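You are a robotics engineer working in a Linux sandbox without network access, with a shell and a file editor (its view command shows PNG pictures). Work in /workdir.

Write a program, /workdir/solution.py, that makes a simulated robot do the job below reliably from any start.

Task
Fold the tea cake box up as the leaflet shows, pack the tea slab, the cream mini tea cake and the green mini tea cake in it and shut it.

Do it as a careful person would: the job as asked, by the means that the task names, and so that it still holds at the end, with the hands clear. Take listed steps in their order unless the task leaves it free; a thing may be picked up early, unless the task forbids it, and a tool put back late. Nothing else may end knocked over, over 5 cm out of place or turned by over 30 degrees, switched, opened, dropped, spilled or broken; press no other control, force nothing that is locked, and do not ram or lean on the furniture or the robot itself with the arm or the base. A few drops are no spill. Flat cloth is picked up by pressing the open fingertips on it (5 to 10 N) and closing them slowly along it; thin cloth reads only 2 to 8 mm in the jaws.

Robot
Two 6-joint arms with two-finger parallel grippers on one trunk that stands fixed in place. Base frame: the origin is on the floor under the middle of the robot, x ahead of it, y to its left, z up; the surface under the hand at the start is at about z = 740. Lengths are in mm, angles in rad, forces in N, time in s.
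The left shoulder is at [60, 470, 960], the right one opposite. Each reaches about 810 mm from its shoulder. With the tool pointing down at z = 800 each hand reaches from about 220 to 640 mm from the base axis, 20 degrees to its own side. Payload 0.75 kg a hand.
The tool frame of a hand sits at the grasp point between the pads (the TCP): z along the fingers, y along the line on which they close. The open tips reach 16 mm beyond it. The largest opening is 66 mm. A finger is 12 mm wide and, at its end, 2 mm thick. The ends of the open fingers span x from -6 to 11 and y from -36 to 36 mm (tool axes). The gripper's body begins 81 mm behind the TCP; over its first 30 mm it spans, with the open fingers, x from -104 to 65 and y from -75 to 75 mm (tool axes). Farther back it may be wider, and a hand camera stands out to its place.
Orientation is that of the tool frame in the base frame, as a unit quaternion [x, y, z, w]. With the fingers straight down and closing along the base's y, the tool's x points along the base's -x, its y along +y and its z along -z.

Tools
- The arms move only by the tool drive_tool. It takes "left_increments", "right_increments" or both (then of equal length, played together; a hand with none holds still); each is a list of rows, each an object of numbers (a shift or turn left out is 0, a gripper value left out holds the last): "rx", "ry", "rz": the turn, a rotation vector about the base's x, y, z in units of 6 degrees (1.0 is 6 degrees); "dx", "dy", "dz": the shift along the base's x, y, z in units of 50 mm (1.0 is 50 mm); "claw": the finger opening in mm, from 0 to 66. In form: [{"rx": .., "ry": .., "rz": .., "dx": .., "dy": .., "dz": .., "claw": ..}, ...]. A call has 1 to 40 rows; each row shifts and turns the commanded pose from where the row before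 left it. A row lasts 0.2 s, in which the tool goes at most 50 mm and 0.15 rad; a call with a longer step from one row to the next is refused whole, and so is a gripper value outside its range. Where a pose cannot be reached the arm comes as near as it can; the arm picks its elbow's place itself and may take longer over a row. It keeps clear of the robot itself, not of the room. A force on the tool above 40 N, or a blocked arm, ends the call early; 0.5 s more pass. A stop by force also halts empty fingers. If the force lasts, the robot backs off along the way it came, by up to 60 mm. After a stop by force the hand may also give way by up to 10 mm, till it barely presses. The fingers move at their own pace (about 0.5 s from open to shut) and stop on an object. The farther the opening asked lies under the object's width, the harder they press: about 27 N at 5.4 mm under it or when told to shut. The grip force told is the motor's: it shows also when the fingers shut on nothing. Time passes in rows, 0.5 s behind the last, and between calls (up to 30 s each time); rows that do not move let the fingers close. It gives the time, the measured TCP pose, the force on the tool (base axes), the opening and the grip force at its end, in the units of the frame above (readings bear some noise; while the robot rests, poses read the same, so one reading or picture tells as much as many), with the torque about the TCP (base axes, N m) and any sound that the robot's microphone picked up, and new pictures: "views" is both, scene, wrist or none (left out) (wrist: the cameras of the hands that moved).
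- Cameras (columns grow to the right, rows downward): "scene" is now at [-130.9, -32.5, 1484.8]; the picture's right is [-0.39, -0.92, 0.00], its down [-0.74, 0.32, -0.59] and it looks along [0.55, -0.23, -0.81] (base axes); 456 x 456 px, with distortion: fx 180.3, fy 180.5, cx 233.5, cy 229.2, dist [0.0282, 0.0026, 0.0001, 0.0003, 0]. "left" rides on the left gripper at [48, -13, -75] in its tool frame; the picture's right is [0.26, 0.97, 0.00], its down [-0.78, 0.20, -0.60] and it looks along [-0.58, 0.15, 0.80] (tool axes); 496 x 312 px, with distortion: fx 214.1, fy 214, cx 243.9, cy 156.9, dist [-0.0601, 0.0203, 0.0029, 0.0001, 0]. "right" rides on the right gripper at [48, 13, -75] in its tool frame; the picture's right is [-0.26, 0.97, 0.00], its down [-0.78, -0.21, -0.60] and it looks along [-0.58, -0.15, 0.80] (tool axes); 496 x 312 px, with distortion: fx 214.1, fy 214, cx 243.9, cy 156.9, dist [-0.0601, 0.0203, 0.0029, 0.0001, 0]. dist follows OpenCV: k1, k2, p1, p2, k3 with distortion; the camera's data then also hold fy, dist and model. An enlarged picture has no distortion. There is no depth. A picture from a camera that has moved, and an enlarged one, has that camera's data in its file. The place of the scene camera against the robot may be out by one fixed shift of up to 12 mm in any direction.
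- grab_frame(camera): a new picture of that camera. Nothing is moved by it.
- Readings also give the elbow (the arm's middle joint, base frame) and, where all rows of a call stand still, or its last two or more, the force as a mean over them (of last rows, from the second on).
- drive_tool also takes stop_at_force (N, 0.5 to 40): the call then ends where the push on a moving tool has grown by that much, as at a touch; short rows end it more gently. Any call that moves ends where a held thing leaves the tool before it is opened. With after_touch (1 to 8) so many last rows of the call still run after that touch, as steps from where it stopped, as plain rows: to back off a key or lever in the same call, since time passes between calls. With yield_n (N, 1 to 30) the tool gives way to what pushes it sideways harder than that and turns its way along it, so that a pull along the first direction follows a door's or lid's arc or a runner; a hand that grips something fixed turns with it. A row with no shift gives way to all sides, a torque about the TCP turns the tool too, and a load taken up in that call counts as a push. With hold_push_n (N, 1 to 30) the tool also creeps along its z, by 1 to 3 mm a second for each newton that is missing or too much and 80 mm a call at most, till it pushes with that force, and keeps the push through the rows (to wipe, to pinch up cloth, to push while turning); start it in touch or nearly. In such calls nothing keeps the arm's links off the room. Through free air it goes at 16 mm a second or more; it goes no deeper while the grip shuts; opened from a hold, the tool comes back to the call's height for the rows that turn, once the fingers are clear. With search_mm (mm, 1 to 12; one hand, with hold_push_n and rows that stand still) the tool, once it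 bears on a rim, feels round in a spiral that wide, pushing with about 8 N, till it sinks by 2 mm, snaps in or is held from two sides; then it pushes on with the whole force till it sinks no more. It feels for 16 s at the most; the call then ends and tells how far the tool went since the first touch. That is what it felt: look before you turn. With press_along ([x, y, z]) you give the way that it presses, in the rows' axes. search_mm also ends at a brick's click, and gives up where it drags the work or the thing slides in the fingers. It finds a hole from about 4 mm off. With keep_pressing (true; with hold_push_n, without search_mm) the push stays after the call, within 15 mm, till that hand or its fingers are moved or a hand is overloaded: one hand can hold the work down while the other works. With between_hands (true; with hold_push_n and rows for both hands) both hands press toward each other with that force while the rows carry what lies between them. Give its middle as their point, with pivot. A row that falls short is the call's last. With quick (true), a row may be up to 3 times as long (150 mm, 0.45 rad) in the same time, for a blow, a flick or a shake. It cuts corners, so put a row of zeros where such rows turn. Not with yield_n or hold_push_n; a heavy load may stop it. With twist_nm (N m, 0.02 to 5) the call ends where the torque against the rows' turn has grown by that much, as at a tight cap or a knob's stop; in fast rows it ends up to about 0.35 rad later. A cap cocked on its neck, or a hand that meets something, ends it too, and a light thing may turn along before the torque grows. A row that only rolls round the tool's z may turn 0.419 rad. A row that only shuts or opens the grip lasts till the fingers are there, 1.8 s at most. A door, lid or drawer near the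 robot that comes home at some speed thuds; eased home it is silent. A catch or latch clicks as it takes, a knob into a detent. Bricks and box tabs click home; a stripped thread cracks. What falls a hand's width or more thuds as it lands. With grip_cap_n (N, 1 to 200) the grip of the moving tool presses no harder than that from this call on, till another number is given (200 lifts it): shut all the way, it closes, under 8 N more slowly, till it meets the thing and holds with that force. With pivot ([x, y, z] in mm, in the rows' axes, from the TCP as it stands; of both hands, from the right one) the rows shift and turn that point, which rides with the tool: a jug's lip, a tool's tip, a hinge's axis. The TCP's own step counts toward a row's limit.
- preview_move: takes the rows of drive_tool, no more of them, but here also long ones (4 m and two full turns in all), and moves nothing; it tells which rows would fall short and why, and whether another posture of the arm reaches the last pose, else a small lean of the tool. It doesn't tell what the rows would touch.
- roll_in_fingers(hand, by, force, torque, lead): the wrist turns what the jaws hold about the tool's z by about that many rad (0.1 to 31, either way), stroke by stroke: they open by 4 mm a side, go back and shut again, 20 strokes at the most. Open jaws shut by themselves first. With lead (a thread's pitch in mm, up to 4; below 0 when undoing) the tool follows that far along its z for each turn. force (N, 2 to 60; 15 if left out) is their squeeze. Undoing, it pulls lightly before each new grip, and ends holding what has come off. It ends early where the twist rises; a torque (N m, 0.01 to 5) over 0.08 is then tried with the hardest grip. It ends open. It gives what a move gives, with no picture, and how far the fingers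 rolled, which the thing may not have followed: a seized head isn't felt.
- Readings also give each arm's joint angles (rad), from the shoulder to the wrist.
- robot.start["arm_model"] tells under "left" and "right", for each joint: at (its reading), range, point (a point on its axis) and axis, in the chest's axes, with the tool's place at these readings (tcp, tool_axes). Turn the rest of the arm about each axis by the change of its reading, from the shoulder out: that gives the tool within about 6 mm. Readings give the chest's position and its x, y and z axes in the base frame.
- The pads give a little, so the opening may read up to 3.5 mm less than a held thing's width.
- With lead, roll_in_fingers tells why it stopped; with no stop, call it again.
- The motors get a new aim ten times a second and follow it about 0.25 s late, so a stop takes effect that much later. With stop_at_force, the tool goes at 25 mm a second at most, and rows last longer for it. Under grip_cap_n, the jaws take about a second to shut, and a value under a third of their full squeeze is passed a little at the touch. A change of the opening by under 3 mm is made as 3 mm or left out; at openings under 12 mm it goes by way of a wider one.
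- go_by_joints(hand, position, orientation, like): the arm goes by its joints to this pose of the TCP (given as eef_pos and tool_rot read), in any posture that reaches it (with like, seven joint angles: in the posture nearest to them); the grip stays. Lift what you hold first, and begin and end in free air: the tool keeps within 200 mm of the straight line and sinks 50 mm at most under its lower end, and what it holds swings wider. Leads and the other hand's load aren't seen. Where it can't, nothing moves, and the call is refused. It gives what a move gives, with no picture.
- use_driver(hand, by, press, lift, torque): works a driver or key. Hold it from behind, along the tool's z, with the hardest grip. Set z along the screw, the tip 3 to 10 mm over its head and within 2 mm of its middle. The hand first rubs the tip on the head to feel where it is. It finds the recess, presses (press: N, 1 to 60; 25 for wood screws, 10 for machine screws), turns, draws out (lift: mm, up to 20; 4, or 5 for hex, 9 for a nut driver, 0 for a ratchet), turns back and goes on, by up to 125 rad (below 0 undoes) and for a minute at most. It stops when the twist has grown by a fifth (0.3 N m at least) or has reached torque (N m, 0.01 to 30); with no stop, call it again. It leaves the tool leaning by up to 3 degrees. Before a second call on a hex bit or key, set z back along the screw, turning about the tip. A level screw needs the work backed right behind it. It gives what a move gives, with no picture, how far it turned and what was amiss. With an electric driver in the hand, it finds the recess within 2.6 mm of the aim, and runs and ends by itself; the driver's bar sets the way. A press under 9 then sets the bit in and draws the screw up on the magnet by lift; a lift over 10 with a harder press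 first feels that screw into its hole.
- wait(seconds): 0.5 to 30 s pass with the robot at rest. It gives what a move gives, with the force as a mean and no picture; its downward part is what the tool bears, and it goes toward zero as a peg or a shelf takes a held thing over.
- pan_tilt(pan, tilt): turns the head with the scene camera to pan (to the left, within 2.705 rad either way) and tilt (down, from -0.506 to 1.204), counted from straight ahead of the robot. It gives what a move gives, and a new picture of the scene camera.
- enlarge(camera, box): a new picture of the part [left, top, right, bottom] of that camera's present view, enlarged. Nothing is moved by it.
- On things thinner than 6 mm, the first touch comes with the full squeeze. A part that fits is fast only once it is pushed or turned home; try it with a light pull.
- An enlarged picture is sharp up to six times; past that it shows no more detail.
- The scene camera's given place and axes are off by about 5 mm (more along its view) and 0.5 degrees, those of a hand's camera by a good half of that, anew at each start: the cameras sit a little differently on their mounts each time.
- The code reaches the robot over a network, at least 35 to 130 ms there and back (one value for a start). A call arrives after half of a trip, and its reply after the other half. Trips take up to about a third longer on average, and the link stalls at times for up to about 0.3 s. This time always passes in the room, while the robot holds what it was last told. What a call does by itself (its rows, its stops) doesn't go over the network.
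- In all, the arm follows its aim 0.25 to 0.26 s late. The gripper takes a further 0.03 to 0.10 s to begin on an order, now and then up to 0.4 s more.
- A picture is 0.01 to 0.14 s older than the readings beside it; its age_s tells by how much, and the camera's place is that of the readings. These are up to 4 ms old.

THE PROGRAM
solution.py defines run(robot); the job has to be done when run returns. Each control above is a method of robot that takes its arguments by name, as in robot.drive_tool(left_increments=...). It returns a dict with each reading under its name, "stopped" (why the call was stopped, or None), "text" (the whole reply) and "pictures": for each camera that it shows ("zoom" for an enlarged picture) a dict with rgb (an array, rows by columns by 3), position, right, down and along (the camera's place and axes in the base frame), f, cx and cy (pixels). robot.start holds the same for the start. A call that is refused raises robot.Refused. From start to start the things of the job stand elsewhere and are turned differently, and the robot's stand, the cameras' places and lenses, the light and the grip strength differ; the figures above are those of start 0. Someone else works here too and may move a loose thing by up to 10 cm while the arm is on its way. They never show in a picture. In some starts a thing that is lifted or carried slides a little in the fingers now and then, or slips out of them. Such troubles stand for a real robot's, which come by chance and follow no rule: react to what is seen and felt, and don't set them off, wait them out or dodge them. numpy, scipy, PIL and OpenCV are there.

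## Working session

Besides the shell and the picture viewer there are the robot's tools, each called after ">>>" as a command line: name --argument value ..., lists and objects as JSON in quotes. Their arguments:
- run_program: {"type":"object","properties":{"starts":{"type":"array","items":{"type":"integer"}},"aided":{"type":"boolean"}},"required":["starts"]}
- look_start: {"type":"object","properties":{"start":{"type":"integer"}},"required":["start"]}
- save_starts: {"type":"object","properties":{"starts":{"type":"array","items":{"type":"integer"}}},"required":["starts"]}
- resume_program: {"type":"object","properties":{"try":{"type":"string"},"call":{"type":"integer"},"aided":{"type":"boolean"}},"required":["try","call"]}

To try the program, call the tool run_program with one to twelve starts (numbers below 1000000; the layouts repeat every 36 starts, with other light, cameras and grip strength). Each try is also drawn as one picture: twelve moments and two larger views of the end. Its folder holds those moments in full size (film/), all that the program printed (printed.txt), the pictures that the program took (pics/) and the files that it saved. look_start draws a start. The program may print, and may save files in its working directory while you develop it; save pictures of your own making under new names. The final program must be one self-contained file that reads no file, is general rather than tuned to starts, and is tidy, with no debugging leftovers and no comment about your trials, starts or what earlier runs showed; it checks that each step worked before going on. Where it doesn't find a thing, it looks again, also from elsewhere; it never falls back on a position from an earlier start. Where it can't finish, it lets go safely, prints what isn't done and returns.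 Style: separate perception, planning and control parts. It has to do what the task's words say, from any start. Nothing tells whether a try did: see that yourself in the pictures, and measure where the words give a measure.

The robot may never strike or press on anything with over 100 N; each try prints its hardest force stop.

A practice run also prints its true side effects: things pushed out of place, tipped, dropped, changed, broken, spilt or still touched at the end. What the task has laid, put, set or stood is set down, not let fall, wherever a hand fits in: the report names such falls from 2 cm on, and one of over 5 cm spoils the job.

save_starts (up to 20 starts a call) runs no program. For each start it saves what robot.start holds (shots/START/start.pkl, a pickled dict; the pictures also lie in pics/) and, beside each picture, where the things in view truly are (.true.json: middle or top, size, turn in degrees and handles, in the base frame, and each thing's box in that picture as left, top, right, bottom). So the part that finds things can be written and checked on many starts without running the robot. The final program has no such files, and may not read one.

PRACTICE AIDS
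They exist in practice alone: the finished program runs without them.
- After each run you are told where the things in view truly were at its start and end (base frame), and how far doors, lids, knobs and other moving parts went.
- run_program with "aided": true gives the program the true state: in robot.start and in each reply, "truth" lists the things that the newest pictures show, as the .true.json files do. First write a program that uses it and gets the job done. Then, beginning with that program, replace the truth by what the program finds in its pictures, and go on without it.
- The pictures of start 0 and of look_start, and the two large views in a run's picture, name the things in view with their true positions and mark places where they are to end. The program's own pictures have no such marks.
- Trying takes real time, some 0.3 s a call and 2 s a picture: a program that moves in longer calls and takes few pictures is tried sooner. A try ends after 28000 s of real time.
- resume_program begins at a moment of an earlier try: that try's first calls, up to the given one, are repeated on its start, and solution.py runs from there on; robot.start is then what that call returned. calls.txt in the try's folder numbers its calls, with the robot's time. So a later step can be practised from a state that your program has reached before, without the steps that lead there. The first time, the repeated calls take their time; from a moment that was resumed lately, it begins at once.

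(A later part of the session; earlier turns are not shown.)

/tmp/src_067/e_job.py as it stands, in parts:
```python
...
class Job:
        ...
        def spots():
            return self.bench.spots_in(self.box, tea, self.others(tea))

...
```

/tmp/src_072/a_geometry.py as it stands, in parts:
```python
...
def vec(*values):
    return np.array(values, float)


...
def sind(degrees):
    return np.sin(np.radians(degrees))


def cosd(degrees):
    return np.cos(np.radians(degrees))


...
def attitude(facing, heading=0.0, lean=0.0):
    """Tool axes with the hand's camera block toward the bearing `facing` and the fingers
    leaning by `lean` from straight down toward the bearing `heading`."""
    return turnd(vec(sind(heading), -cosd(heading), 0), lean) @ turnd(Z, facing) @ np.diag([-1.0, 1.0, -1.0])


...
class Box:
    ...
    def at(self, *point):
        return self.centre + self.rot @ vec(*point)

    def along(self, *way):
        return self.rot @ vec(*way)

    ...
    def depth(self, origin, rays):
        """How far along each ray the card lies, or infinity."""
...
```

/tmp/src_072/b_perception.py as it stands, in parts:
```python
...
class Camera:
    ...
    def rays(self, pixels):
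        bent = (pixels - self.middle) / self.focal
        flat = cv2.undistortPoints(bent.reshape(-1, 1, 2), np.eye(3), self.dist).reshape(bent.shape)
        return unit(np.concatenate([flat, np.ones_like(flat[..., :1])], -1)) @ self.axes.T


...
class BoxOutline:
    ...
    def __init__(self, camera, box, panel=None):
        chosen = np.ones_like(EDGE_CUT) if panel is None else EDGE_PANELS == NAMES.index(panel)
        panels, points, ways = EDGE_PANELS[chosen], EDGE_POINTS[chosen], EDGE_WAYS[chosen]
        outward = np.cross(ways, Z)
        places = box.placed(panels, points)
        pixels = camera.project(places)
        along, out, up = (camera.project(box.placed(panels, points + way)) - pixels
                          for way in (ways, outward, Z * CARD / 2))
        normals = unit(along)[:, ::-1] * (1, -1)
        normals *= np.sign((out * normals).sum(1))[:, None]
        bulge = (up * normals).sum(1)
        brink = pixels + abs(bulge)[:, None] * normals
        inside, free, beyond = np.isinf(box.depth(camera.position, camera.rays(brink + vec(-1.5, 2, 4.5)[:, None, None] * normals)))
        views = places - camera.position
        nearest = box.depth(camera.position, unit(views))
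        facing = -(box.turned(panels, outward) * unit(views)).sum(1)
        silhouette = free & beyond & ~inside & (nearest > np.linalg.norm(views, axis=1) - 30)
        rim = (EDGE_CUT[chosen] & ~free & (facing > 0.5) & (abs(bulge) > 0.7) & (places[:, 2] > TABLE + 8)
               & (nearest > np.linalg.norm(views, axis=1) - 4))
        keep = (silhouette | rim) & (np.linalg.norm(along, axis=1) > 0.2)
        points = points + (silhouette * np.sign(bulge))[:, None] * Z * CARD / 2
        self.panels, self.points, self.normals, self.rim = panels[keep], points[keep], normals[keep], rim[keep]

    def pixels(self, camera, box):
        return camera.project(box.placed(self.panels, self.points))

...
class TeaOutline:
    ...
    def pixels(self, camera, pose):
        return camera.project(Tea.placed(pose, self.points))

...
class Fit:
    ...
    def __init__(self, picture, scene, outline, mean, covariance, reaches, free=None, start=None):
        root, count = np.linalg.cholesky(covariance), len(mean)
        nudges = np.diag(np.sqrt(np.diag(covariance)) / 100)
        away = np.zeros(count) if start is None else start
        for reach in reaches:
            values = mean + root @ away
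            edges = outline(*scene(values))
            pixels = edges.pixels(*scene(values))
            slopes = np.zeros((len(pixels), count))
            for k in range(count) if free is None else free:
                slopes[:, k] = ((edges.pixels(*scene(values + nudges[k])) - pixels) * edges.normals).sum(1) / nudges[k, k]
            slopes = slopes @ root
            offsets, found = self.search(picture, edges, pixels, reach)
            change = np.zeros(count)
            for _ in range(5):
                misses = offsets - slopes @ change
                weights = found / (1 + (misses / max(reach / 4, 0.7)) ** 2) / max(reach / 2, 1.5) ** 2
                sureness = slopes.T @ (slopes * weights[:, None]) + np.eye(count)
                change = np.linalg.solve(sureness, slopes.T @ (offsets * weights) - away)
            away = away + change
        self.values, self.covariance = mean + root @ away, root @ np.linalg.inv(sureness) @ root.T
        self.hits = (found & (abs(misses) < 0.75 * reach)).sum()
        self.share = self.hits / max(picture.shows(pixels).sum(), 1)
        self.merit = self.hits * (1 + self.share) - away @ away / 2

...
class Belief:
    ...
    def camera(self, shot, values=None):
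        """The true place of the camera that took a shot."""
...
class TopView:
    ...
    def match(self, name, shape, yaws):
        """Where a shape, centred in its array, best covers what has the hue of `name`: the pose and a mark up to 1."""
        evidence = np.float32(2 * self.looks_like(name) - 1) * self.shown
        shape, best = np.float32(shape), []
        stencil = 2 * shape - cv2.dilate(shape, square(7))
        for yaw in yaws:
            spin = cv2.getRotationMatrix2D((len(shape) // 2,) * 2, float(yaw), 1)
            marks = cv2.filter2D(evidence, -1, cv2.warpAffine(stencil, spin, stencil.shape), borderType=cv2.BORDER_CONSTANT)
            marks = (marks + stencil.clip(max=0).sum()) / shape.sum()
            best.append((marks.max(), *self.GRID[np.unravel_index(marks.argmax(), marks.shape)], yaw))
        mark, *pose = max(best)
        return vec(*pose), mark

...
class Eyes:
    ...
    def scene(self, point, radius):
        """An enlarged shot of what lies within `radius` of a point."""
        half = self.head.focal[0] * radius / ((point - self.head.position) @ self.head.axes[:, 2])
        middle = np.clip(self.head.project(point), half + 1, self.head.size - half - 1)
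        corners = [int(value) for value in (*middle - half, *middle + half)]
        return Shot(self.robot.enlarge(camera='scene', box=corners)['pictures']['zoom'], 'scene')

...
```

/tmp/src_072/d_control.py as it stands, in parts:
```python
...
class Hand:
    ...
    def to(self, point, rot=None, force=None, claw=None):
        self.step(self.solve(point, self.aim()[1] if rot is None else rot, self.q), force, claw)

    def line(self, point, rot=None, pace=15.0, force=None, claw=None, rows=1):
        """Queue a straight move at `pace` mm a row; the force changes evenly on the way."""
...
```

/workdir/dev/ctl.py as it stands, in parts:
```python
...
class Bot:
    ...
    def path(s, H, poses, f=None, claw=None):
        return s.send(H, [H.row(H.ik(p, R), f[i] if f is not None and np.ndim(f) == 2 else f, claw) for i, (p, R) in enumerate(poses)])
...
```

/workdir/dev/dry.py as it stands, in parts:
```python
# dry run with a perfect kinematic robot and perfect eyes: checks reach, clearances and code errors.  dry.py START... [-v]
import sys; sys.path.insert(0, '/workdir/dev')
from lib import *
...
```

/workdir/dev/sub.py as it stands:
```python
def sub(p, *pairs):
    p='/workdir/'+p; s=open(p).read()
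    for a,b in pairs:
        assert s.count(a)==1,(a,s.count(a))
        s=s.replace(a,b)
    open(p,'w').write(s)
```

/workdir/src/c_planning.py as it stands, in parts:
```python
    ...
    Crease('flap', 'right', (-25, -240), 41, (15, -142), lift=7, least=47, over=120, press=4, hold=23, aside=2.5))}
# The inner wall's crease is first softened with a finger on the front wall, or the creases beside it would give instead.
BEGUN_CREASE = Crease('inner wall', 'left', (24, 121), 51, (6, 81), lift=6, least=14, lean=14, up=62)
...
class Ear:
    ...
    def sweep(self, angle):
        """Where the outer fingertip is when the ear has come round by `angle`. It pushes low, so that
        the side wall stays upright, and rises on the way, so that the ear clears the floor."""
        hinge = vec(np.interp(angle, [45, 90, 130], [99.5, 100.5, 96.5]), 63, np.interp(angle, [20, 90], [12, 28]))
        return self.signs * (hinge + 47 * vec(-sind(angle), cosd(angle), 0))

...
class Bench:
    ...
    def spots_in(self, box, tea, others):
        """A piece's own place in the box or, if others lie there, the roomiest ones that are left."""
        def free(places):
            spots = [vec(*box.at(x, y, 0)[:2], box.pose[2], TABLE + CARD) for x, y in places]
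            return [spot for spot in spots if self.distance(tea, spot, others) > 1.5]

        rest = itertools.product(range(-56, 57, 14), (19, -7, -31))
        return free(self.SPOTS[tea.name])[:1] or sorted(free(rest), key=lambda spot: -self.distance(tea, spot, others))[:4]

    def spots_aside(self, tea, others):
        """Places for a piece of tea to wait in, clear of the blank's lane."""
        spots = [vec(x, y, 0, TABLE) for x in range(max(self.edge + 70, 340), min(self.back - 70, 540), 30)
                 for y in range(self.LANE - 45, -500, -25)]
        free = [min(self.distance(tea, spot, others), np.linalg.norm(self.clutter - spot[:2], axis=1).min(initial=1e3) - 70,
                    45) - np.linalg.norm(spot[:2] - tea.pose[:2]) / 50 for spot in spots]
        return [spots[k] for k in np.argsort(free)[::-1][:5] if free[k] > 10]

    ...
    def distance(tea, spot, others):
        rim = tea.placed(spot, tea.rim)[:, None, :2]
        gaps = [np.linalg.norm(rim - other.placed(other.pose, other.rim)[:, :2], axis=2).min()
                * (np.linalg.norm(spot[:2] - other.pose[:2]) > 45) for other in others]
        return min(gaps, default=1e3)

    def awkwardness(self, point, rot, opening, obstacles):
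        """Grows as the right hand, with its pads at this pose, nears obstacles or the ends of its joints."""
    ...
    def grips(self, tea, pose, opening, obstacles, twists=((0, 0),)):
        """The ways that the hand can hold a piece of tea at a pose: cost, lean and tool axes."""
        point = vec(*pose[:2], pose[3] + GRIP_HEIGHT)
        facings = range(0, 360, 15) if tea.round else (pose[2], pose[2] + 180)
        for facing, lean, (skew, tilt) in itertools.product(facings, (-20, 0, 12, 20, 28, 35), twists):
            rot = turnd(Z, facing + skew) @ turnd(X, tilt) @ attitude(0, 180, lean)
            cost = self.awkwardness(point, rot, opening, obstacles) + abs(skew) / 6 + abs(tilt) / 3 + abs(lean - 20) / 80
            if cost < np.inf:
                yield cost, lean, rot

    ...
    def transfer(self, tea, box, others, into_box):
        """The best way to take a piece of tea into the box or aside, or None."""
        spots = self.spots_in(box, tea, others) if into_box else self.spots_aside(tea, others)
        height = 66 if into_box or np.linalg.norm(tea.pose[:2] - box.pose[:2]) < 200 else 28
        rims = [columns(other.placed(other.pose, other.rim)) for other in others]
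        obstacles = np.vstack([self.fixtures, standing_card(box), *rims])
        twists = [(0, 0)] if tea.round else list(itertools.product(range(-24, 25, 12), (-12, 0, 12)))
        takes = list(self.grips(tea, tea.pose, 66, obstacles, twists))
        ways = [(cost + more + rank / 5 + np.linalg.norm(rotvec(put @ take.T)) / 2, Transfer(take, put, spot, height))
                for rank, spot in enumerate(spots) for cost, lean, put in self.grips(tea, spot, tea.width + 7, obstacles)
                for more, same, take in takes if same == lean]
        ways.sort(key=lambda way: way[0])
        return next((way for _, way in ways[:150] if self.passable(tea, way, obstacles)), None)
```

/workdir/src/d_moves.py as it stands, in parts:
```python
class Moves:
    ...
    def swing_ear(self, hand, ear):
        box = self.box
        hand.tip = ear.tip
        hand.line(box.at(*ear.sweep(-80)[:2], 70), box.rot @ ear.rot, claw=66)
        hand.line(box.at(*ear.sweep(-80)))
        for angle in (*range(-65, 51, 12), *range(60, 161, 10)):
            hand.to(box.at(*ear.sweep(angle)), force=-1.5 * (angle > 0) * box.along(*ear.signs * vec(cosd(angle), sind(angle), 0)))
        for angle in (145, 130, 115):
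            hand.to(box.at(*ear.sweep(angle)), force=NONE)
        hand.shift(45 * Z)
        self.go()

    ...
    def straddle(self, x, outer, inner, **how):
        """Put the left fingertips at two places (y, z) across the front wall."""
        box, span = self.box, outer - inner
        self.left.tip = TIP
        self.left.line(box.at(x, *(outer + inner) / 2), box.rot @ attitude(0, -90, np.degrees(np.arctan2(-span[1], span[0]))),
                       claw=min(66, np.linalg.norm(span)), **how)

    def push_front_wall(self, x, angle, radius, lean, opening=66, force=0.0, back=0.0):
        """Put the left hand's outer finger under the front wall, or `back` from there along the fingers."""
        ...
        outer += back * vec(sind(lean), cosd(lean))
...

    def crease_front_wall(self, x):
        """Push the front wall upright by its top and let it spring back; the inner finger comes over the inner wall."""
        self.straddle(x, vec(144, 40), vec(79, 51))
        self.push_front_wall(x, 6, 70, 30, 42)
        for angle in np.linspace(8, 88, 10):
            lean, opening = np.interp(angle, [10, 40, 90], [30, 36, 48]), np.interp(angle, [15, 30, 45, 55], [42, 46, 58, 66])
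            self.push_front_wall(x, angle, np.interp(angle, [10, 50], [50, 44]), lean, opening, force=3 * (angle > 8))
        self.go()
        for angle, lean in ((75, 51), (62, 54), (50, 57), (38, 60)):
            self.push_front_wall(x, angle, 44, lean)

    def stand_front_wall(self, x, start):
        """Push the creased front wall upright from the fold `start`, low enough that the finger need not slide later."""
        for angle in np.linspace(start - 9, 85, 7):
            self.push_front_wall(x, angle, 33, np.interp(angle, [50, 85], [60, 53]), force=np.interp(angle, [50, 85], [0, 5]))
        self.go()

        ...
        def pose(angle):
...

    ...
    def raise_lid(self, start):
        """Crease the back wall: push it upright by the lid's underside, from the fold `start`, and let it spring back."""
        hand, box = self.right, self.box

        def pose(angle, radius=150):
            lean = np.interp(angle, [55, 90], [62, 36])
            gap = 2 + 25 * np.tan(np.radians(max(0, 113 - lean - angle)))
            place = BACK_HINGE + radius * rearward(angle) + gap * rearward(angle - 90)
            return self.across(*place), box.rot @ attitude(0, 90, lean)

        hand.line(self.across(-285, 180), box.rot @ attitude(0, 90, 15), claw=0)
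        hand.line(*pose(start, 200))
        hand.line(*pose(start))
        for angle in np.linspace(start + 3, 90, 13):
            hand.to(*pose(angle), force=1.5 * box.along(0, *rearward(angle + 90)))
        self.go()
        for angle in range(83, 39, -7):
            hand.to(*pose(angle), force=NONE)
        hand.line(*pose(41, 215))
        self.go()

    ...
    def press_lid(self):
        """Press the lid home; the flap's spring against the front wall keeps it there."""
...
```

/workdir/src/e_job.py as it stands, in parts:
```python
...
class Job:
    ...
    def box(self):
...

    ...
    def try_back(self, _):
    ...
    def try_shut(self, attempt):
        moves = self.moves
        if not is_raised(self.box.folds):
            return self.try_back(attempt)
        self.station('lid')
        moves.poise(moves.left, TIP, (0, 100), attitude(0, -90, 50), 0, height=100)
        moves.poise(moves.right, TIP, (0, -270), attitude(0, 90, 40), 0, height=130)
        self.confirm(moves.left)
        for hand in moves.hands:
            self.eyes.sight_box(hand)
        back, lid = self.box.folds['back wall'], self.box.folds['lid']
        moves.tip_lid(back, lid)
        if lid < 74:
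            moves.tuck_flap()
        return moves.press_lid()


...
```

```bash
cd /workdir && python3 - <<'EOF'
import sys
sys.path.insert(0,'/workdir/dev')
from sub import sub
sub('src/b_perception.py',
("""        inside, free, beyond = np.isinf(box.depth(camera.position, camera.rays(brink + vec(-1.5, 2, 4.5)[:, None, None] * normals)))
""","""        probes = brink + vec(-1.5, 2, 4.5)[:, None, None] * normals
        inside, free, beyond = np.isinf(box.depth(camera.position, camera.rays(probes)))
"""),
("""                slopes[:, k] = ((edges.pixels(*scene(values + nudges[k])) - pixels) * edges.normals).sum(1) / nudges[k, k]
""","""                moved = edges.pixels(*scene(values + nudges[k])) - pixels
                slopes[:, k] = (moved * edges.normals).sum(1) / nudges[k, k]
"""),
("""            marks = cv2.filter2D(evidence, -1, cv2.warpAffine(stencil, spin, stencil.shape), borderType=cv2.BORDER_CONSTANT)
""","""            turned = cv2.warpAffine(stencil, spin, stencil.shape)
            marks = cv2.filter2D(evidence, -1, turned, borderType=cv2.BORDER_CONSTANT)
"""))
sub('src/c_planning.py',
("# The inner wall's crease is first softened with a finger on the front wall, or the creases beside it would give instead.",
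 "# The inner wall's crease is first softened with a finger on the front wall, or the creases beside it would give."),
("""        rest = itertools.product(range(-56, 57, 14), (19, -7, -31))
        return free(self.SPOTS[tea.name])[:1] or sorted(free(rest), key=lambda spot: -self.distance(tea, spot, others))[:4]
""","""        own, rest = free(self.SPOTS[tea.name]), itertools.product(range(-56, 57, 14), (19, -7, -31))
        return own[:1] or sorted(free(rest), key=lambda spot: -self.distance(tea, spot, others))[:4]
"""),
("""        free = [min(self.distance(tea, spot, others), np.linalg.norm(self.clutter - spot[:2], axis=1).min(initial=1e3) - 70,
                    45) - np.linalg.norm(spot[:2] - tea.pose[:2]) / 50 for spot in spots]
""","""
        def merit(spot):
            clear = np.linalg.norm(self.clutter - spot[:2], axis=1).min(initial=1e3) - 70
            return min(self.distance(tea, spot, others), clear, 45) - np.linalg.norm(spot[:2] - tea.pose[:2]) / 50

        merits = [merit(spot) for spot in spots]
"""),
("""        return [spots[k] for k in np.argsort(free)[::-1][:5] if free[k] > 10]""","""        return [spots[k] for k in np.argsort(merits)[::-1][:5] if merits[k] > 10]"""),
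("""            cost = self.awkwardness(point, rot, opening, obstacles) + abs(skew) / 6 + abs(tilt) / 3 + abs(lean - 20) / 80
""","""            cost = abs(skew) / 6 + abs(tilt) / 3 + abs(lean - 20) / 80
            cost += self.awkwardness(point, rot, opening, obstacles)
"""),
("""                for rank, spot in enumerate(spots) for cost, lean, put in self.grips(tea, spot, tea.width + 7, obstacles)
""","""                for rank, spot in enumerate(spots)
                for cost, lean, put in self.grips(tea, spot, tea.width + 7, obstacles)
"""))
sub('src/d_moves.py',
("""            hand.to(box.at(*ear.sweep(angle)), force=-1.5 * (angle > 0) * box.along(*ear.signs * vec(cosd(angle), sind(angle), 0)))
""","""            outward = box.along(*ear.signs * vec(cosd(angle), sind(angle), 0))
            hand.to(box.at(*ear.sweep(angle)), force=-1.5 * (angle > 0) * outward)
"""),
("""        self.left.line(box.at(x, *(outer + inner) / 2), box.rot @ attitude(0, -90, np.degrees(np.arctan2(-span[1], span[0]))),
                       claw=min(66, np.linalg.norm(span)), **how)
""","""        rot = box.rot @ attitude(0, -90, np.degrees(np.arctan2(-span[1], span[0])))
        self.left.line(box.at(x, *(outer + inner) / 2), rot, claw=min(66, np.linalg.norm(span)), **how)
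"""),
("""            lean, opening = np.interp(angle, [10, 40, 90], [30, 36, 48]), np.interp(angle, [15, 30, 45, 55], [42, 46, 58, 66])
""","""            lean = np.interp(angle, [10, 40, 90], [30, 36, 48])
            opening = np.interp(angle, [15, 30, 45, 55], [42, 46, 58, 66])
"""),
("""Push the creased front wall upright from the fold `start`, low enough that the finger need not slide later.""","""Push the creased front wall upright from the fold `start`, so low that the finger need not slide later."""),
("""            self.push_front_wall(x, angle, 33, np.interp(angle, [50, 85], [60, 53]), force=np.interp(angle, [50, 85], [0, 5]))
""","""            lean, force = np.interp(angle, [50, 85], [60, 53]), np.interp(angle, [50, 85], [0, 5])
            self.push_front_wall(x, angle, 33, lean, force=force)
"""),
("""Crease the back wall: push it upright by the lid's underside, from the fold `start`, and let it spring back.""","""Crease the back wall: push it upright from the fold `start` by the lid's underside and let it spring back."""))
sub('src/e_job.py',("        return moves.press_lid()\n","        moves.press_lid()\n"),
("""            return self.try_back(attempt)
""","""            self.try_back(attempt)
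            return
"""))
EOF
grep -n '.\{121,\}' src/*.py; python3 dev/dry.py 0 1 5 9 | cut -c1-150; python3 dev/b.py; rm -rf /tmp/src_073; cp -r src /tmp/src_073; cat dev/b.py
```

```text
== layout 0 [318.4  71.9  -0.1]
The box is folded, packed and shut.
   calls 271 pics 110 time 823 [[318, 55, 0], [420, 55, 0], [380, 40, 0], [399, 45, 0], [384, 47, 0], [377, 95, 0], [413, 128, 0], [384, 42, 0]]
    7:bite<pry hands=8; 7:pry<try_fold hands=8; 7:pry<try_fold hands=12; 7:pry<try_fold hands=13; 7:pry<try_fold hands=14; 7:pry<try_fold hands=9; 7:p
== layout 1 [454.7 256.9 -38.1]
The box is folded, packed and shut.
   calls 295 pics 118 time 867 [[364, 55, 0], [420, 55, 0], [380, 40, 0], [399, 45, 0], [384, 47, 0], [377, 95, 0], [413, 128, 0], [384, 42, 0]]
    7:bite<pry hands=8; 7:pry<try_fold hands=8; 7:pry<try_fold hands=12; 7:pry<try_fold hands=13; 7:pry<try_fold hands=14; 7:pry<try_fold hands=9; 7:p
== layout 5 [393.7 103.8  -2.9]
The box is folded, packed and shut.
   calls 271 pics 110 time 818 [[314, 55, 0], [418, 55, 0], [338, 40, 0], [399, 45, 0], [352, 47, 0], [322, 95, 0], [413, 128, 0], [384, 42, 0]]
    7:bite<pry hands=8; 7:pry<try_fold hands=8; 7:pry<try_fold hands=12; 7:pry<try_fold hands=13; 7:pry<try_fold hands=14; 7:pry<try_fold hands=9; 7:p
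== layout 9 [495.  192.7 -15.2]
The box is folded, packed and shut.
   calls 295 pics 118 time 871 [[364, 55, 0], [471, 55, 0], [380, 40, 0], [399, 45, 0], [384, 47, 0], [377, 95, 0], [461, 128, 0], [384, 42, 0]]
    7:bite<pry hands=8; 7:pry<try_fold hands=8; 7:pry<try_fold hands=12; 7:pry<try_fold hands=13; 7:pry<try_fold hands=14; 7:pry<try_fold hands=9; 7:p
#!/usr/bin/env python3
# b.py final | b.py [-l LAST] [-r RUNDIR:CALL[,RUNDIR:CALL...] [-f FIRST]] [-x extra.py] : builds solution.py
import sys, glob, base64, pickle, zlib
a = sys.argv[1:]
s = ''.join(open(f).read() for f in sorted(glob.glob('/workdir/src/[a-e]_*.py')))
if a != ['final']:
    opt = lambda k, n=1: a[a.index(k) + n] if k in a else None
    resumes = {}
    for item in (opt('-r') or '').split(','):
        if not item: continue
        run, call = item.split(':'); d = glob.glob(f'/workdir/runs/{run}*')[0]; raw = open(f'{d}/snap{int(call):03d}.pkl', 'rb').read()
        first = int(opt('-f') or pickle.loads(raw)['step'])
        t = [float(l.split()[1]) for l in open(d + '/calls.txt') if l.split()[0] == str(int(call))][0]
        resumes[t] = first, base64.b64encode(zlib.compress(raw)).decode(); print('resume', d.split('/')[-1], 'at call', pickle.loads(raw)['calls'], 'step', first, 't', t)
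    s += open('/workdir/dev/debug.py').read() + f'FIRST, LAST, RESUME, RESUMES = 0, {opt("-l") or 98}, None, {resumes!r}\n'
    if '-x' in a: s += open(opt('-x')).read()
open('/workdir/solution.py', 'w').write(s)
```

>>> run_program --starts '[49,50,51,52,53,54,55,56,57,58,59,60]' --aided true

```text
start 49: the program ran to its end; ended at 1104 s after 474 calls; force stops 0; side effects: none; picture: runs/073_start49/film.png
truly, at the start (base frame, mm): tea cake box middle [452.0, 251.0, 741.0], turned -169.0 degrees; tea slab middle [366.0, -95.0, 750.0], turned 112.0 degrees; tea cake box inside top [453.0, 249.0, 743.0], turned -169.0 degrees; mini tea cake middle [497.0, -236.0, 750.0], turned -50.0 degrees; mini tea cake middle [547.0, -90.0, 750.0], turned 76.0 degrees; tea cake box right lid wing middle [378.0, 52.0, 741.0], turned to 0.0 degrees (shut 90.0, open 0.0); tea cake box right side middle [333.0, 228.0, 741.0], turned to 0.0 degrees (shut 90.0, open 0.0); tea cake box right back ear middle [350.0, 138.0, 741.0], turned to 0.0 degrees (shut 90.0, open 0.0); tea cake box lid flap middle [501.0, -5.0, 741.0], turned to 0.0 degrees (shut 90.0, open 0.0); tea cake box back wall middle [470.0, 160.0, 741.0], turned to -0.0 degrees (shut 90.0, open 0.0); tea cake box right front ear middle [316.0, 319.0, 741.0], turned to -0.0 degrees (shut 90.0, open 0.0); tea cake box lid middle [486.0, 75.0, 741.0], turned to -0.0 degrees (shut 90.0, open 0.0); tea cake box front wall middle [435.0, 341.0, 741.0], turned to -0.0 degrees (shut 90.0, open 0.0); tea cake box wall top middle [430.0, 369.0, 741.0], turned to -0.0 degrees (shut 90.0, open 0.0); tea cake box inner wall middle [425.0, 396.0, 741.0], turned to -0.0 degrees (shut 90.0, open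 0.0); tea cake box left side middle [572.0, 273.0, 741.0], turned to 0.0 degrees (shut 90.0, open 0.0)
truly, at the end (base frame, mm): tea cake box middle [386.0, 40.0, 741.0], turned 178.0 degrees; tea slab middle [398.0, 2.0, 753.0], turned 178.0 degrees; tea cake box inside top [386.0, 38.0, 743.0], turned 178.0 degrees; mini tea cake middle [426.0, 59.0, 753.0], turned -51.0 degrees; mini tea cake middle [347.0, 64.0, 753.0], turned 74.0 degrees; blue sample tube middle [528.0, -610.0, 803.0], turned -90.0 degrees; tea cake box wall top middle [388.0, 103.0, 792.0], turned to 83.2 degrees (shut 90.0, open 0.0); tea cake box front wall middle [388.0, 106.0, 767.0], turned to 89.5 degrees (shut 90.0, open 0.0); tea cake box inner wall middle [388.0, 99.0, 768.0], turned to 96.0 degrees (shut 90.0, open 0.0); tea cake box lid flap middle [388.0, 95.0, 766.0], turned to 85.3 degrees (shut 90.0, open 0.0); filling block middle [500.0, -670.0, 754.0], turned -90.0 degrees; tea cake box lid middle [386.0, 33.0, 789.0], turned to 94.4 degrees (shut 90.0, open 0.0); tea cake box right side middle [290.0, 42.0, 767.0], turned to 89.7 degrees (shut 90.0, open 0.0); tea cake box right lid wing middle [295.0, 38.0, 771.0], turned to 92.6 degrees (shut 90.0, open 0.0)
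truly, parts that move: tea cake box right lid wing turns from 90 (shut) to 0 (open) degrees: 0 at the start, 0 to 172 on the way, 92.6 at the end; tea cake box right side turns from 90 (shut) to 0 (open) degrees: 0 at the start, 0 to 159.5 on the way, 89.7 at the end; tea cake box right back ear turns from 90 (shut) to 0 (open) degrees: 0 at the start, -66.8 to 172 on the way, 89.7 at the end; tea cake box lid flap turns from 90 (shut) to 0 (open) degrees: 0 at the start, 0 to 122.4 on the way, 85.3 at the end; tea cake box back wall turns from 90 (shut) to 0 (open) degrees: -0 at the start, -0.5 to 90.5 on the way, 87.6 at the end; tea cake box right front ear turns from 90 (shut) to 0 (open) degrees: -0 at the start, -71.5 to 172 on the way, 89.6 at the end; tea cake box lid turns from 90 (shut) to 0 (open) degrees: -0 at the start, -0.1 to 94.5 on the way, 94.4 at the end; tea cake box front wall turns from 90 (shut) to 0 (open) degrees: -0 at the start, -0.1 to 90.6 on the way, 89.5 at the end
 39 bench 292 676 box [451.9 253.   10.9]
The box is folded, packed and shut.
474 end t=1104 fw=89 top=76 inn=98 bw=87 lid=91 flap=86 FS=90 Ffe=90 Fbe=95 Fw=96 NS=88 Nfe=90 Nbe=97 Nw=94

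start 50: the program ran to its end; ended at 1079 s after 452 calls; force stops 0; side effects: none; picture: runs/073_start50/film.png
truly, at the start (base frame, mm): tea cake box middle [454.0, 197.0, 741.0], turned 178.0 degrees; tea slab middle [535.0, -214.0, 750.0], turned 34.0 degrees; tea cake box inside top [454.0, 195.0, 743.0], turned 178.0 degrees; mini tea cake middle [363.0, -303.0, 750.0], turned 9.0 degrees; mini tea cake middle [342.0, -165.0, 750.0], turned -99.0 degrees; tea cake box lid flap middle [446.0, -63.0, 741.0], turned to 0.0 degrees (shut 90.0, open 0.0); tea cake box right back ear middle [330.0, 109.0, 741.0], turned to 0.0 degrees (shut 90.0, open 0.0); tea cake box right side middle [332.0, 201.0, 741.0], turned to 0.0 degrees (shut 90.0, open 0.0); tea cake box right lid wing middle [338.0, 19.0, 741.0], turned to 0.0 degrees (shut 90.0, open 0.0); tea cake box lid middle [449.0, 19.0, 741.0], turned to -0.0 degrees (shut 90.0, open 0.0); tea cake box back wall middle [451.0, 105.0, 741.0], turned to -0.0 degrees (shut 90.0, open 0.0); tea cake box right front ear middle [335.0, 293.0, 741.0], turned to -0.0 degrees (shut 90.0, open 0.0); tea cake box front wall middle [456.0, 289.0, 741.0], turned to -0.0 degrees (shut 90.0, open 0.0); tea cake box left lid wing middle [559.0, 13.0, 741.0], turned to 0.0 degrees (shut 90.0, open 0.0); tea cake box wall top middle [457.0, 317.0, 741.0], turned to -0.0 degrees (shut 90.0, open 0.0); tea cake box inner wall middle [458.0, 345.0, 741.0], turned to -0.0 degrees (shut 90.0, open 0.0)
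truly, at the end (base frame, mm): tea cake box middle [385.0, 42.0, 741.0], turned 179.0 degrees; tea slab middle [392.0, 4.0, 753.0], turned -1.0 degrees; tea cake box inside top [385.0, 40.0, 743.0], turned 179.0 degrees; mini tea cake middle [424.0, 66.0, 753.0], turned -6.0 degrees; mini tea cake middle [347.0, 62.0, 753.0], turned -102.0 degrees; blue sample tube middle [478.0, -660.0, 803.0], turned -90.0 degrees; tea cake box wall top middle [387.0, 105.0, 792.0], turned to 83.4 degrees (shut 90.0, open 0.0); tea cake box front wall middle [387.0, 108.0, 767.0], turned to 89.5 degrees (shut 90.0, open 0.0); tea cake box inner wall middle [387.0, 101.0, 768.0], turned to 95.8 degrees (shut 90.0, open 0.0); tea cake box lid flap middle [387.0, 97.0, 767.0], turned to 85.7 degrees (shut 90.0, open 0.0); filling block middle [450.0, -720.0, 754.0], turned -90.0 degrees; tea cake box lid middle [385.0, 35.0, 789.0], turned to 94.1 degrees (shut 90.0, open 0.0); tea cake box right side middle [289.0, 43.0, 767.0], turned to 89.8 degrees (shut 90.0, open 0.0); leaflet middle [736.0, 407.0, 873.0], turned -83.0 degrees; tea cake box right lid wing middle [294.0, 39.0, 771.0], turned to 92.8 degrees (shut 90.0, open 0.0); tea cake box back wall middle [384.0, -26.0, 767.0], turned to 87.7 degrees (shut 90.0, open 0.0)
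truly, parts that move: tea cake box lid flap turns from 90 (shut) to 0 (open) degrees: 0 at the start, 0 to 132 on the way, 85.7 at the end; tea cake box right back ear turns from 90 (shut) to 0 (open) degrees: 0 at the start, -55.3 to 172 on the way, 91 at the end; tea cake box right side turns from 90 (shut) to 0 (open) degrees: 0 at the start, 0 to 155.3 on the way, 89.8 at the end; tea cake box right lid wing turns from 90 (shut) to 0 (open) degrees: 0 at the start, 0 to 172 on the way, 92.8 at the end; tea cake box lid turns from 90 (shut) to 0 (open) degrees: -0 at the start, -0.1 to 94.3 on the way, 94.1 at the end; tea cake box back wall turns from 90 (shut) to 0 (open) degrees: -0 at the start, -0.8 to 90.5 on the way, 87.7 at the end; tea cake box right front ear turns from 90 (shut) to 0 (open) degrees: -0 at the start, -55.3 to 172 on the way, 89.6 at the end; tea cake box front wall turns from 90 (shut) to 0 (open) degrees: -0 at the start, -0.1 to 90.9 on the way, 89.5 at the end
 39 bench 248 636 box [454.6 191.6  -2.1]
The box is folded, packed and shut.
452 end t=1079 fw=89 top=76 inn=98 bw=87 lid=101 flap=86 FS=90 Ffe=90 Fbe=95 Fw=96 NS=88 Nfe=90 Nbe=96 Nw=94

start 51: the program ran to its end; ended at 1113 s after 478 calls; force stops 0; side effects: none; picture: runs/073_start51/film.png
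truly, at the start (base frame, mm): tea cake box middle [501.0, 282.0, 741.0], turned 150.0 degrees; tea slab middle [337.0, -139.0, 750.0], turned 25.0 degrees; tea cake box inside top [501.0, 280.0, 743.0], turned 150.0 degrees; mini tea cake middle [541.0, -33.0, 750.0], turned 42.0 degrees; mini tea cake middle [446.0, -119.0, 750.0], turned -70.0 degrees; tea cake box right back ear middle [350.0, 264.0, 742.0], turned to 0.0 degrees (shut 90.0, open 0.0); tea cake box right lid wing middle [314.0, 181.0, 742.0], turned to 0.0 degrees (shut 90.0, open 0.0); tea cake box back wall middle [455.0, 203.0, 742.0], turned to 0.0 degrees (shut 90.0, open 0.0); tea cake box right side middle [396.0, 343.0, 742.0], turned to 0.0 degrees (shut 90.0, open 0.0); tea cake box lid middle [411.0, 128.0, 742.0], turned to -0.0 degrees (shut 90.0, open 0.0); tea cake box lid flap middle [370.0, 57.0, 741.0], turned to 0.0 degrees (shut 90.0, open 0.0); tea cake box right front ear middle [443.0, 423.0, 741.0], turned to 0.0 degrees (shut 90.0, open 0.0); tea cake box front wall middle [548.0, 361.0, 741.0], turned to 0.0 degrees (shut 90.0, open 0.0); tea cake box left back ear middle [560.0, 142.0, 742.0], turned to 0.0 degrees (shut 90.0, open 0.0); tea cake box left lid wing middle [505.0, 70.0, 742.0], turned to 0.0 degrees (shut 90.0, open 0.0); tea cake box left side middle [606.0, 220.0, 741.0], turned to -0.0 degrees (shut 90.0, open 0.0)
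truly, at the end (base frame, mm): tea cake box middle [390.0, 50.0, 741.0], turned 178.0 degrees; tea slab middle [397.0, 11.0, 753.0], turned -2.0 degrees; tea cake box inside top [390.0, 48.0, 743.0], turned 178.0 degrees; mini tea cake middle [428.0, 72.0, 753.0], turned 21.0 degrees; mini tea cake middle [353.0, 74.0, 753.0], turned -70.0 degrees; blue sample tube middle [478.0, -560.0, 803.0], turned -90.0 degrees; filling block middle [450.0, -620.0, 754.0], turned -90.0 degrees; tea cake box wall top middle [393.0, 113.0, 792.0], turned to 83.5 degrees (shut 90.0, open 0.0); tea cake box front wall middle [393.0, 117.0, 767.0], turned to 89.5 degrees (shut 90.0, open 0.0); tea cake box inner wall middle [392.0, 109.0, 768.0], turned to 95.6 degrees (shut 90.0, open 0.0); tea cake box lid flap middle [392.0, 105.0, 766.0], turned to 85.1 degrees (shut 90.0, open 0.0); tea cake box lid middle [390.0, 43.0, 789.0], turned to 94.6 degrees (shut 90.0, open 0.0); tea cake box right side middle [294.0, 53.0, 767.0], turned to 89.8 degrees (shut 90.0, open 0.0); tea cake box right lid wing middle [299.0, 48.0, 770.0], turned to 93.1 degrees (shut 90.0, open 0.0)
truly, parts that move: tea cake box right back ear turns from 90 (shut) to 0 (open) degrees: 0 at the start, -66.3 to 172 on the way, 90 at the end; tea cake box right lid wing turns from 90 (shut) to 0 (open) degrees: 0 at the start, 0 to 172 on the way, 93.1 at the end; tea cake box back wall turns from 90 (shut) to 0 (open) degrees: 0 at the start, -0.7 to 90.5 on the way, 87.7 at the end; tea cake box right side turns from 90 (shut) to 0 (open) degrees: 0 at the start, 0 to 159.4 on the way, 89.8 at the end; tea cake box lid turns from 90 (shut) to 0 (open) degrees: -0 at the start, -0.2 to 95 on the way, 94.6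 at the end; tea cake box lid flap turns from 90 (shut) to 0 (open) degrees: 0 at the start, 0 to 127 on the way, 85.1 at the end; tea cake box right front ear turns from 90 (shut) to 0 (open) degrees: 0 at the start, -70 to 172 on the way, 89.6 at the end; tea cake box front wall turns from 90 (shut) to 0 (open) degrees: 0 at the start, -0.1 to 90.6 on the way, 89.5 at the end
 39 bench 256 644 box [506.7 281.1 -30.2]
 81 TROUBLE the cream cake has moved
The box is folded, packed and shut.
478 end t=1113 fw=89 top=77 inn=98 bw=87 lid=91 flap=86 FS=90 Ffe=90 Fbe=95 Fw=95 NS=88 Nfe=90 Nbe=96 Nw=95

start 52: the program ran to its end; ended at 1122 s after 466 calls; force stops 0; side effects: none; picture: runs/073_start52/film.png
truly, at the start (base frame, mm): tea cake box middle [392.0, 168.0, 741.0], turned 163.0 degrees; tea slab middle [562.0, -193.0, 750.0], turned -17.0 degrees; tea cake box inside top [391.0, 166.0, 743.0], turned 163.0 degrees; mini tea cake middle [443.0, -218.0, 750.0], turned -99.0 degrees; mini tea cake middle [455.0, -333.0, 750.0], turned 28.0 degrees; tea cake box back wall middle [364.0, 80.0, 741.0], turned to -0.0 degrees (shut 90.0, open 0.0); tea cake box front wall middle [419.0, 255.0, 741.0], turned to -0.0 degrees (shut 90.0, open 0.0); tea cake box right side middle [275.0, 204.0, 741.0], turned to 0.0 degrees (shut 90.0, open 0.0); tea cake box wall top middle [427.0, 282.0, 741.0], turned to -0.0 degrees (shut 90.0, open 0.0); tea cake box left side middle [508.0, 131.0, 741.0], turned to 0.0 degrees (shut 90.0, open 0.0); tea cake box right back ear middle [248.0, 117.0, 741.0], turned to 0.0 degrees (shut 90.0, open 0.0); tea cake box right front ear middle [303.0, 292.0, 741.0], turned to -0.0 degrees (shut 90.0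, open 0.0); tea cake box left back ear middle [480.0, 44.0, 741.0], turned to 0.0 degrees (shut 90.0, open 0.0); tea cake box inner wall middle [436.0, 309.0, 741.0], turned to -0.0 degrees (shut 90.0, open 0.0); tea cake box left front ear middle [535.0, 220.0, 741.0], turned to -0.0 degrees (shut 90.0, open 0.0); tea cake box lid middle [338.0, -3.0, 741.0], turned to -0.0 degrees (shut 90.0, open 0.0)
truly, at the end (base frame, mm): tea cake box middle [382.0, 38.0, 741.0], turned 178.0 degrees; tea slab middle [384.0, 2.0, 753.0], turned 179.0 degrees; tea cake box inside top [382.0, 36.0, 743.0], turned 178.0 degrees; mini tea cake middle [419.0, 61.0, 753.0], turned -114.0 degrees; mini tea cake middle [343.0, 62.0, 753.0], turned 27.0 degrees; tea cake box wall top middle [384.0, 101.0, 792.0], turned to 84.0 degrees (shut 90.0, open 0.0); tea cake box front wall middle [384.0, 105.0, 767.0], turned to 89.5 degrees (shut 90.0, open 0.0); tea cake box inner wall middle [384.0, 98.0, 768.0], turned to 95.1 degrees (shut 90.0, open 0.0); blue sample tube middle [478.0, -710.0, 803.0], turned -90.0 degrees; tea cake box lid flap middle [383.0, 93.0, 766.0], turned to 85.1 degrees (shut 90.0, open 0.0); tea cake box lid middle [382.0, 31.0, 789.0], turned to 94.7 degrees (shut 90.0, open 0.0); tea cake box right side middle [285.0, 41.0, 767.0], turned to 89.8 degrees (shut 90.0, open 0.0); tea cake box right lid wing middle [290.0, 36.0, 770.0], turned to 92.7 degrees (shut 90.0, open 0.0); tea cake box back wall middle [380.0, -30.0, 767.0], turned to 87.7 degrees (shut 90.0, open 0.0)
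truly, parts that move: tea cake box back wall turns from 90 (shut) to 0 (open) degrees: -0 at the start, -0.8 to 90.6 on the way, 87.7 at the end; tea cake box front wall turns from 90 (shut) to 0 (open) degrees: -0 at the start, -0.1 to 91.3 on the way, 89.5 at the end; tea cake box right side turns from 90 (shut) to 0 (open) degrees: 0 at the start, 0 to 153 on the way, 89.8 at the end; tea cake box wall top turns from 90 (shut) to 0 (open) degrees: -0 at the start, -1.5 to 86 on the way, 84 at the end; tea cake box left side turns from 90 (shut) to 0 (open) degrees: 0 at the start, 0 to 148.8 on the way, 88.9 at the end; tea cake box right back ear turns from 90 (shut) to 0 (open) degrees: 0 at the start, -46.9 to 172 on the way, 90.6 at the end; tea cake box right front ear turns from 90 (shut) to 0 (open) degrees: -0 at the start, -46.9 to 172 on the way, 89.6 at the end; tea cake box left back ear turns from 90 (shut) to 0 (open) degrees: 0 at the start, -31.6 to 172 on the way, 90.6 at the end
 39 bench 252 640 box [396.6 167.7 -17.4]
 61 TROUBLE the tea slab has moved
The box is folded, packed and shut.
466 end t=1122 fw=89 top=76 inn=98 bw=87 lid=91 flap=86 FS=90 Ffe=90 Fbe=95 Fw=95 NS=88 Nfe=90 Nbe=96 Nw=94

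start 53: the program ran to its end; ended at 1119 s after 476 calls; force stops 0; side effects: none; picture: runs/073_start53/film.png
truly, at the start (base frame, mm): tea cake box middle [446.0, 63.0, 741.0], turned 146.0 degrees; tea slab middle [485.0, -328.0, 750.0], turned 176.0 degrees; tea cake box inside top [445.0, 62.0, 743.0], turned 146.0 degrees; mini tea cake middle [405.0, -226.0, 750.0], turned -39.0 degrees; mini tea cake middle [598.0, -207.0, 750.0], turned 153.0 degrees; tea cake box right back ear middle [295.0, 56.0, 741.0], turned to 0.0 degrees (shut 90.0, open 0.0); tea cake box back wall middle [395.0, -12.0, 741.0], turned to -0.0 degrees (shut 90.0, open 0.0); tea cake box right side middle [346.0, 132.0, 741.0], turned to 0.0 degrees (shut 90.0, open 0.0); tea cake box right lid wing middle [253.0, -24.0, 741.0], turned to 0.0 degrees (shut 90.0, open 0.0); tea cake box lid middle [346.0, -84.0, 741.0], turned to -0.0 degrees (shut 90.0, open 0.0); tea cake box right front ear middle [398.0, 208.0, 741.0], turned to -0.0 degrees (shut 90.0, open 0.0); tea cake box front wall middle [498.0, 139.0, 741.0], turned to -0.0 degrees (shut 90.0, open 0.0); tea cake box lid flap middle [300.0, -152.0, 741.0], turned to 0.0 degrees (shut 90.0, open 0.0); tea cake box left lid wing middle [436.0, -149.0, 741.0], turned to 0.0 degrees (shut 90.0, open 0.0); tea cake box left back ear middle [496.0, -80.0, 741.0], turned to 0.0 degrees (shut 90.0, open 0.0); tea cake box left side middle [547.0, -5.0, 741.0], turned to 0.0 degrees (shut 90.0, open 0.0)
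truly, at the end (base frame, mm): tea cake box middle [394.0, 43.0, 741.0], turned 178.0 degrees; tea slab middle [402.0, 5.0, 753.0], turned 178.0 degrees; tea cake box inside top [393.0, 42.0, 743.0], turned 178.0 degrees; mini tea cake middle [433.0, 64.0, 753.0], turned -69.0 degrees; mini tea cake middle [355.0, 67.0, 753.0], turned 166.0 degrees; tea cake box wall top middle [396.0, 107.0, 792.0], turned to 80.9 degrees (shut 90.0, open 0.0); tea cake box front wall middle [396.0, 110.0, 767.0], turned to 89.5 degrees (shut 90.0, open 0.0); tea cake box inner wall middle [396.0, 103.0, 768.0], turned to 98.2 degrees (shut 90.0, open 0.0); tea cake box lid flap middle [396.0, 98.0, 765.0], turned to 84.9 degrees (shut 90.0, open 0.0); blue sample tube middle [528.0, -710.0, 803.0], turned -90.0 degrees; tea cake box right side middle [297.0, 48.0, 767.0], turned to 89.8 degrees (shut 90.0, open 0.0); tea cake box lid middle [393.0, 36.0, 789.0], turned to 94.9 degrees (shut 90.0, open 0.0); tea cake box right lid wing middle [302.0, 42.0, 770.0], turned to 92.9 degrees (shut 90.0, open 0.0)
truly, parts that move: tea cake box right back ear turns from 90 (shut) to 0 (open) degrees: 0 at the start, -66.8 to 172 on the way, 90.2 at the end; tea cake box back wall turns from 90 (shut) to 0 (open) degrees: -0 at the start, -0.5 to 90.5 on the way, 87.7 at the end; tea cake box right side turns from 90 (shut) to 0 (open) degrees: 0 at the start, 0 to 159.4 on the way, 89.8 at the end; tea cake box right lid wing turns from 90 (shut) to 0 (open) degrees: 0 at the start, 0 to 172 on the way, 92.9 at the end; tea cake box lid turns from 90 (shut) to 0 (open) degrees: -0 at the start, -0.2 to 95.1 on the way, 94.9 at the end; tea cake box right front ear turns from 90 (shut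) to 0 (open) degrees: -0 at the start, -70.8 to 172 on the way, 89.6 at the end; tea cake box front wall turns from 90 (shut) to 0 (open) degrees: -0 at the start, -0.1 to 90.6 on the way, 89.5 at the end; tea cake box lid flap turns from 90 (shut) to 0 (open) degrees: 0 at the start, 0 to 125.6 on the way, 84.9 at the end
 39 bench 288 680 box [442.8  62.2 -34. ]
 64 TROUBLE the green cake has moved
The box is folded, packed and shut.
476 end t=1119 fw=89 top=76 inn=98 bw=87 lid=102 flap=86 FS=90 Ffe=90 Fbe=95 Fw=95 NS=88 Nfe=90 Nbe=96 Nw=94

start 54: the program ran to its end; ended at 1103 s after 467 calls; force stops 0; side effects: none; picture: runs/073_start54/film.png
truly, at the start (base frame, mm): tea cake box middle [464.0, 202.0, 741.0], turned 180.0 degrees; tea slab middle [505.0, -148.0, 750.0], turned -102.0 degrees; tea cake box inside top [464.0, 200.0, 743.0], turned 180.0 degrees; mini tea cake middle [306.0, -50.0, 750.0], turned -29.0 degrees; mini tea cake middle [364.0, -165.0, 750.0], turned 40.0 degrees; tea cake box right side middle [342.0, 203.0, 741.0], turned to 0.0 degrees (shut 90.0, open 0.0); tea cake box right back ear middle [342.0, 111.0, 741.0], turned to 0.0 degrees (shut 90.0, open 0.0); tea cake box right front ear middle [343.0, 295.0, 741.0], turned to -0.0 degrees (shut 90.0, open 0.0); tea cake box right lid wing middle [352.0, 21.0, 741.0], turned to 0.0 degrees (shut 90.0, open 0.0); tea cake box lid flap middle [462.0, -59.0, 741.0], turned to 0.0 degrees (shut 90.0, open 0.0); tea cake box back wall middle [463.0, 110.0, 741.0], turned to -0.0 degrees (shut 90.0, open 0.0); tea cake box lid middle [462.0, 23.0, 741.0], turned to -0.0 degrees (shut 90.0, open 0.0); tea cake box front wall middle [465.0, 293.0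, 741.0], turned to -0.0 degrees (shut 90.0, open 0.0); tea cake box wall top middle [465.0, 322.0, 741.0], turned to -0.0 degrees (shut 90.0, open 0.0); tea cake box inner wall middle [465.0, 350.0, 741.0], turned to -0.0 degrees (shut 90.0, open 0.0); tea cake box left lid wing middle [573.0, 20.0, 741.0], turned to 0.0 degrees (shut 90.0, open 0.0)
truly, at the end (base frame, mm): tea cake box middle [380.0, 35.0, 741.0], turned 178.0 degrees; tea slab middle [386.0, -1.0, 753.0], turned -2.0 degrees; tea cake box inside top [380.0, 33.0, 743.0], turned 178.0 degrees; mini tea cake middle [417.0, 56.0, 753.0], turned -30.0 degrees; mini tea cake middle [341.0, 57.0, 753.0], turned 39.0 degrees; blue sample tube middle [478.0, -560.0, 803.0], turned -90.0 degrees; filling block middle [450.0, -620.0, 754.0], turned -90.0 degrees; tea cake box wall top middle [383.0, 99.0, 792.0], turned to 81.5 degrees (shut 90.0, open 0.0); tea cake box front wall middle [383.0, 102.0, 767.0], turned to 89.5 degrees (shut 90.0, open 0.0); tea cake box inner wall middle [383.0, 95.0, 768.0], turned to 97.6 degrees (shut 90.0, open 0.0); tea cake box lid flap middle [382.0, 90.0, 767.0], turned to 85.9 degrees (shut 90.0, open 0.0); tea cake box lid middle [380.0, 28.0, 790.0], turned to 93.9 degrees (shut 90.0, open 0.0); tea cake box right side middle [284.0, 39.0, 767.0], turned to 89.8 degrees (shut 90.0, open 0.0); tea cake box right lid wing middle [289.0, 34.0, 771.0], turned to 93.0 degrees (shut 90.0, open 0.0)
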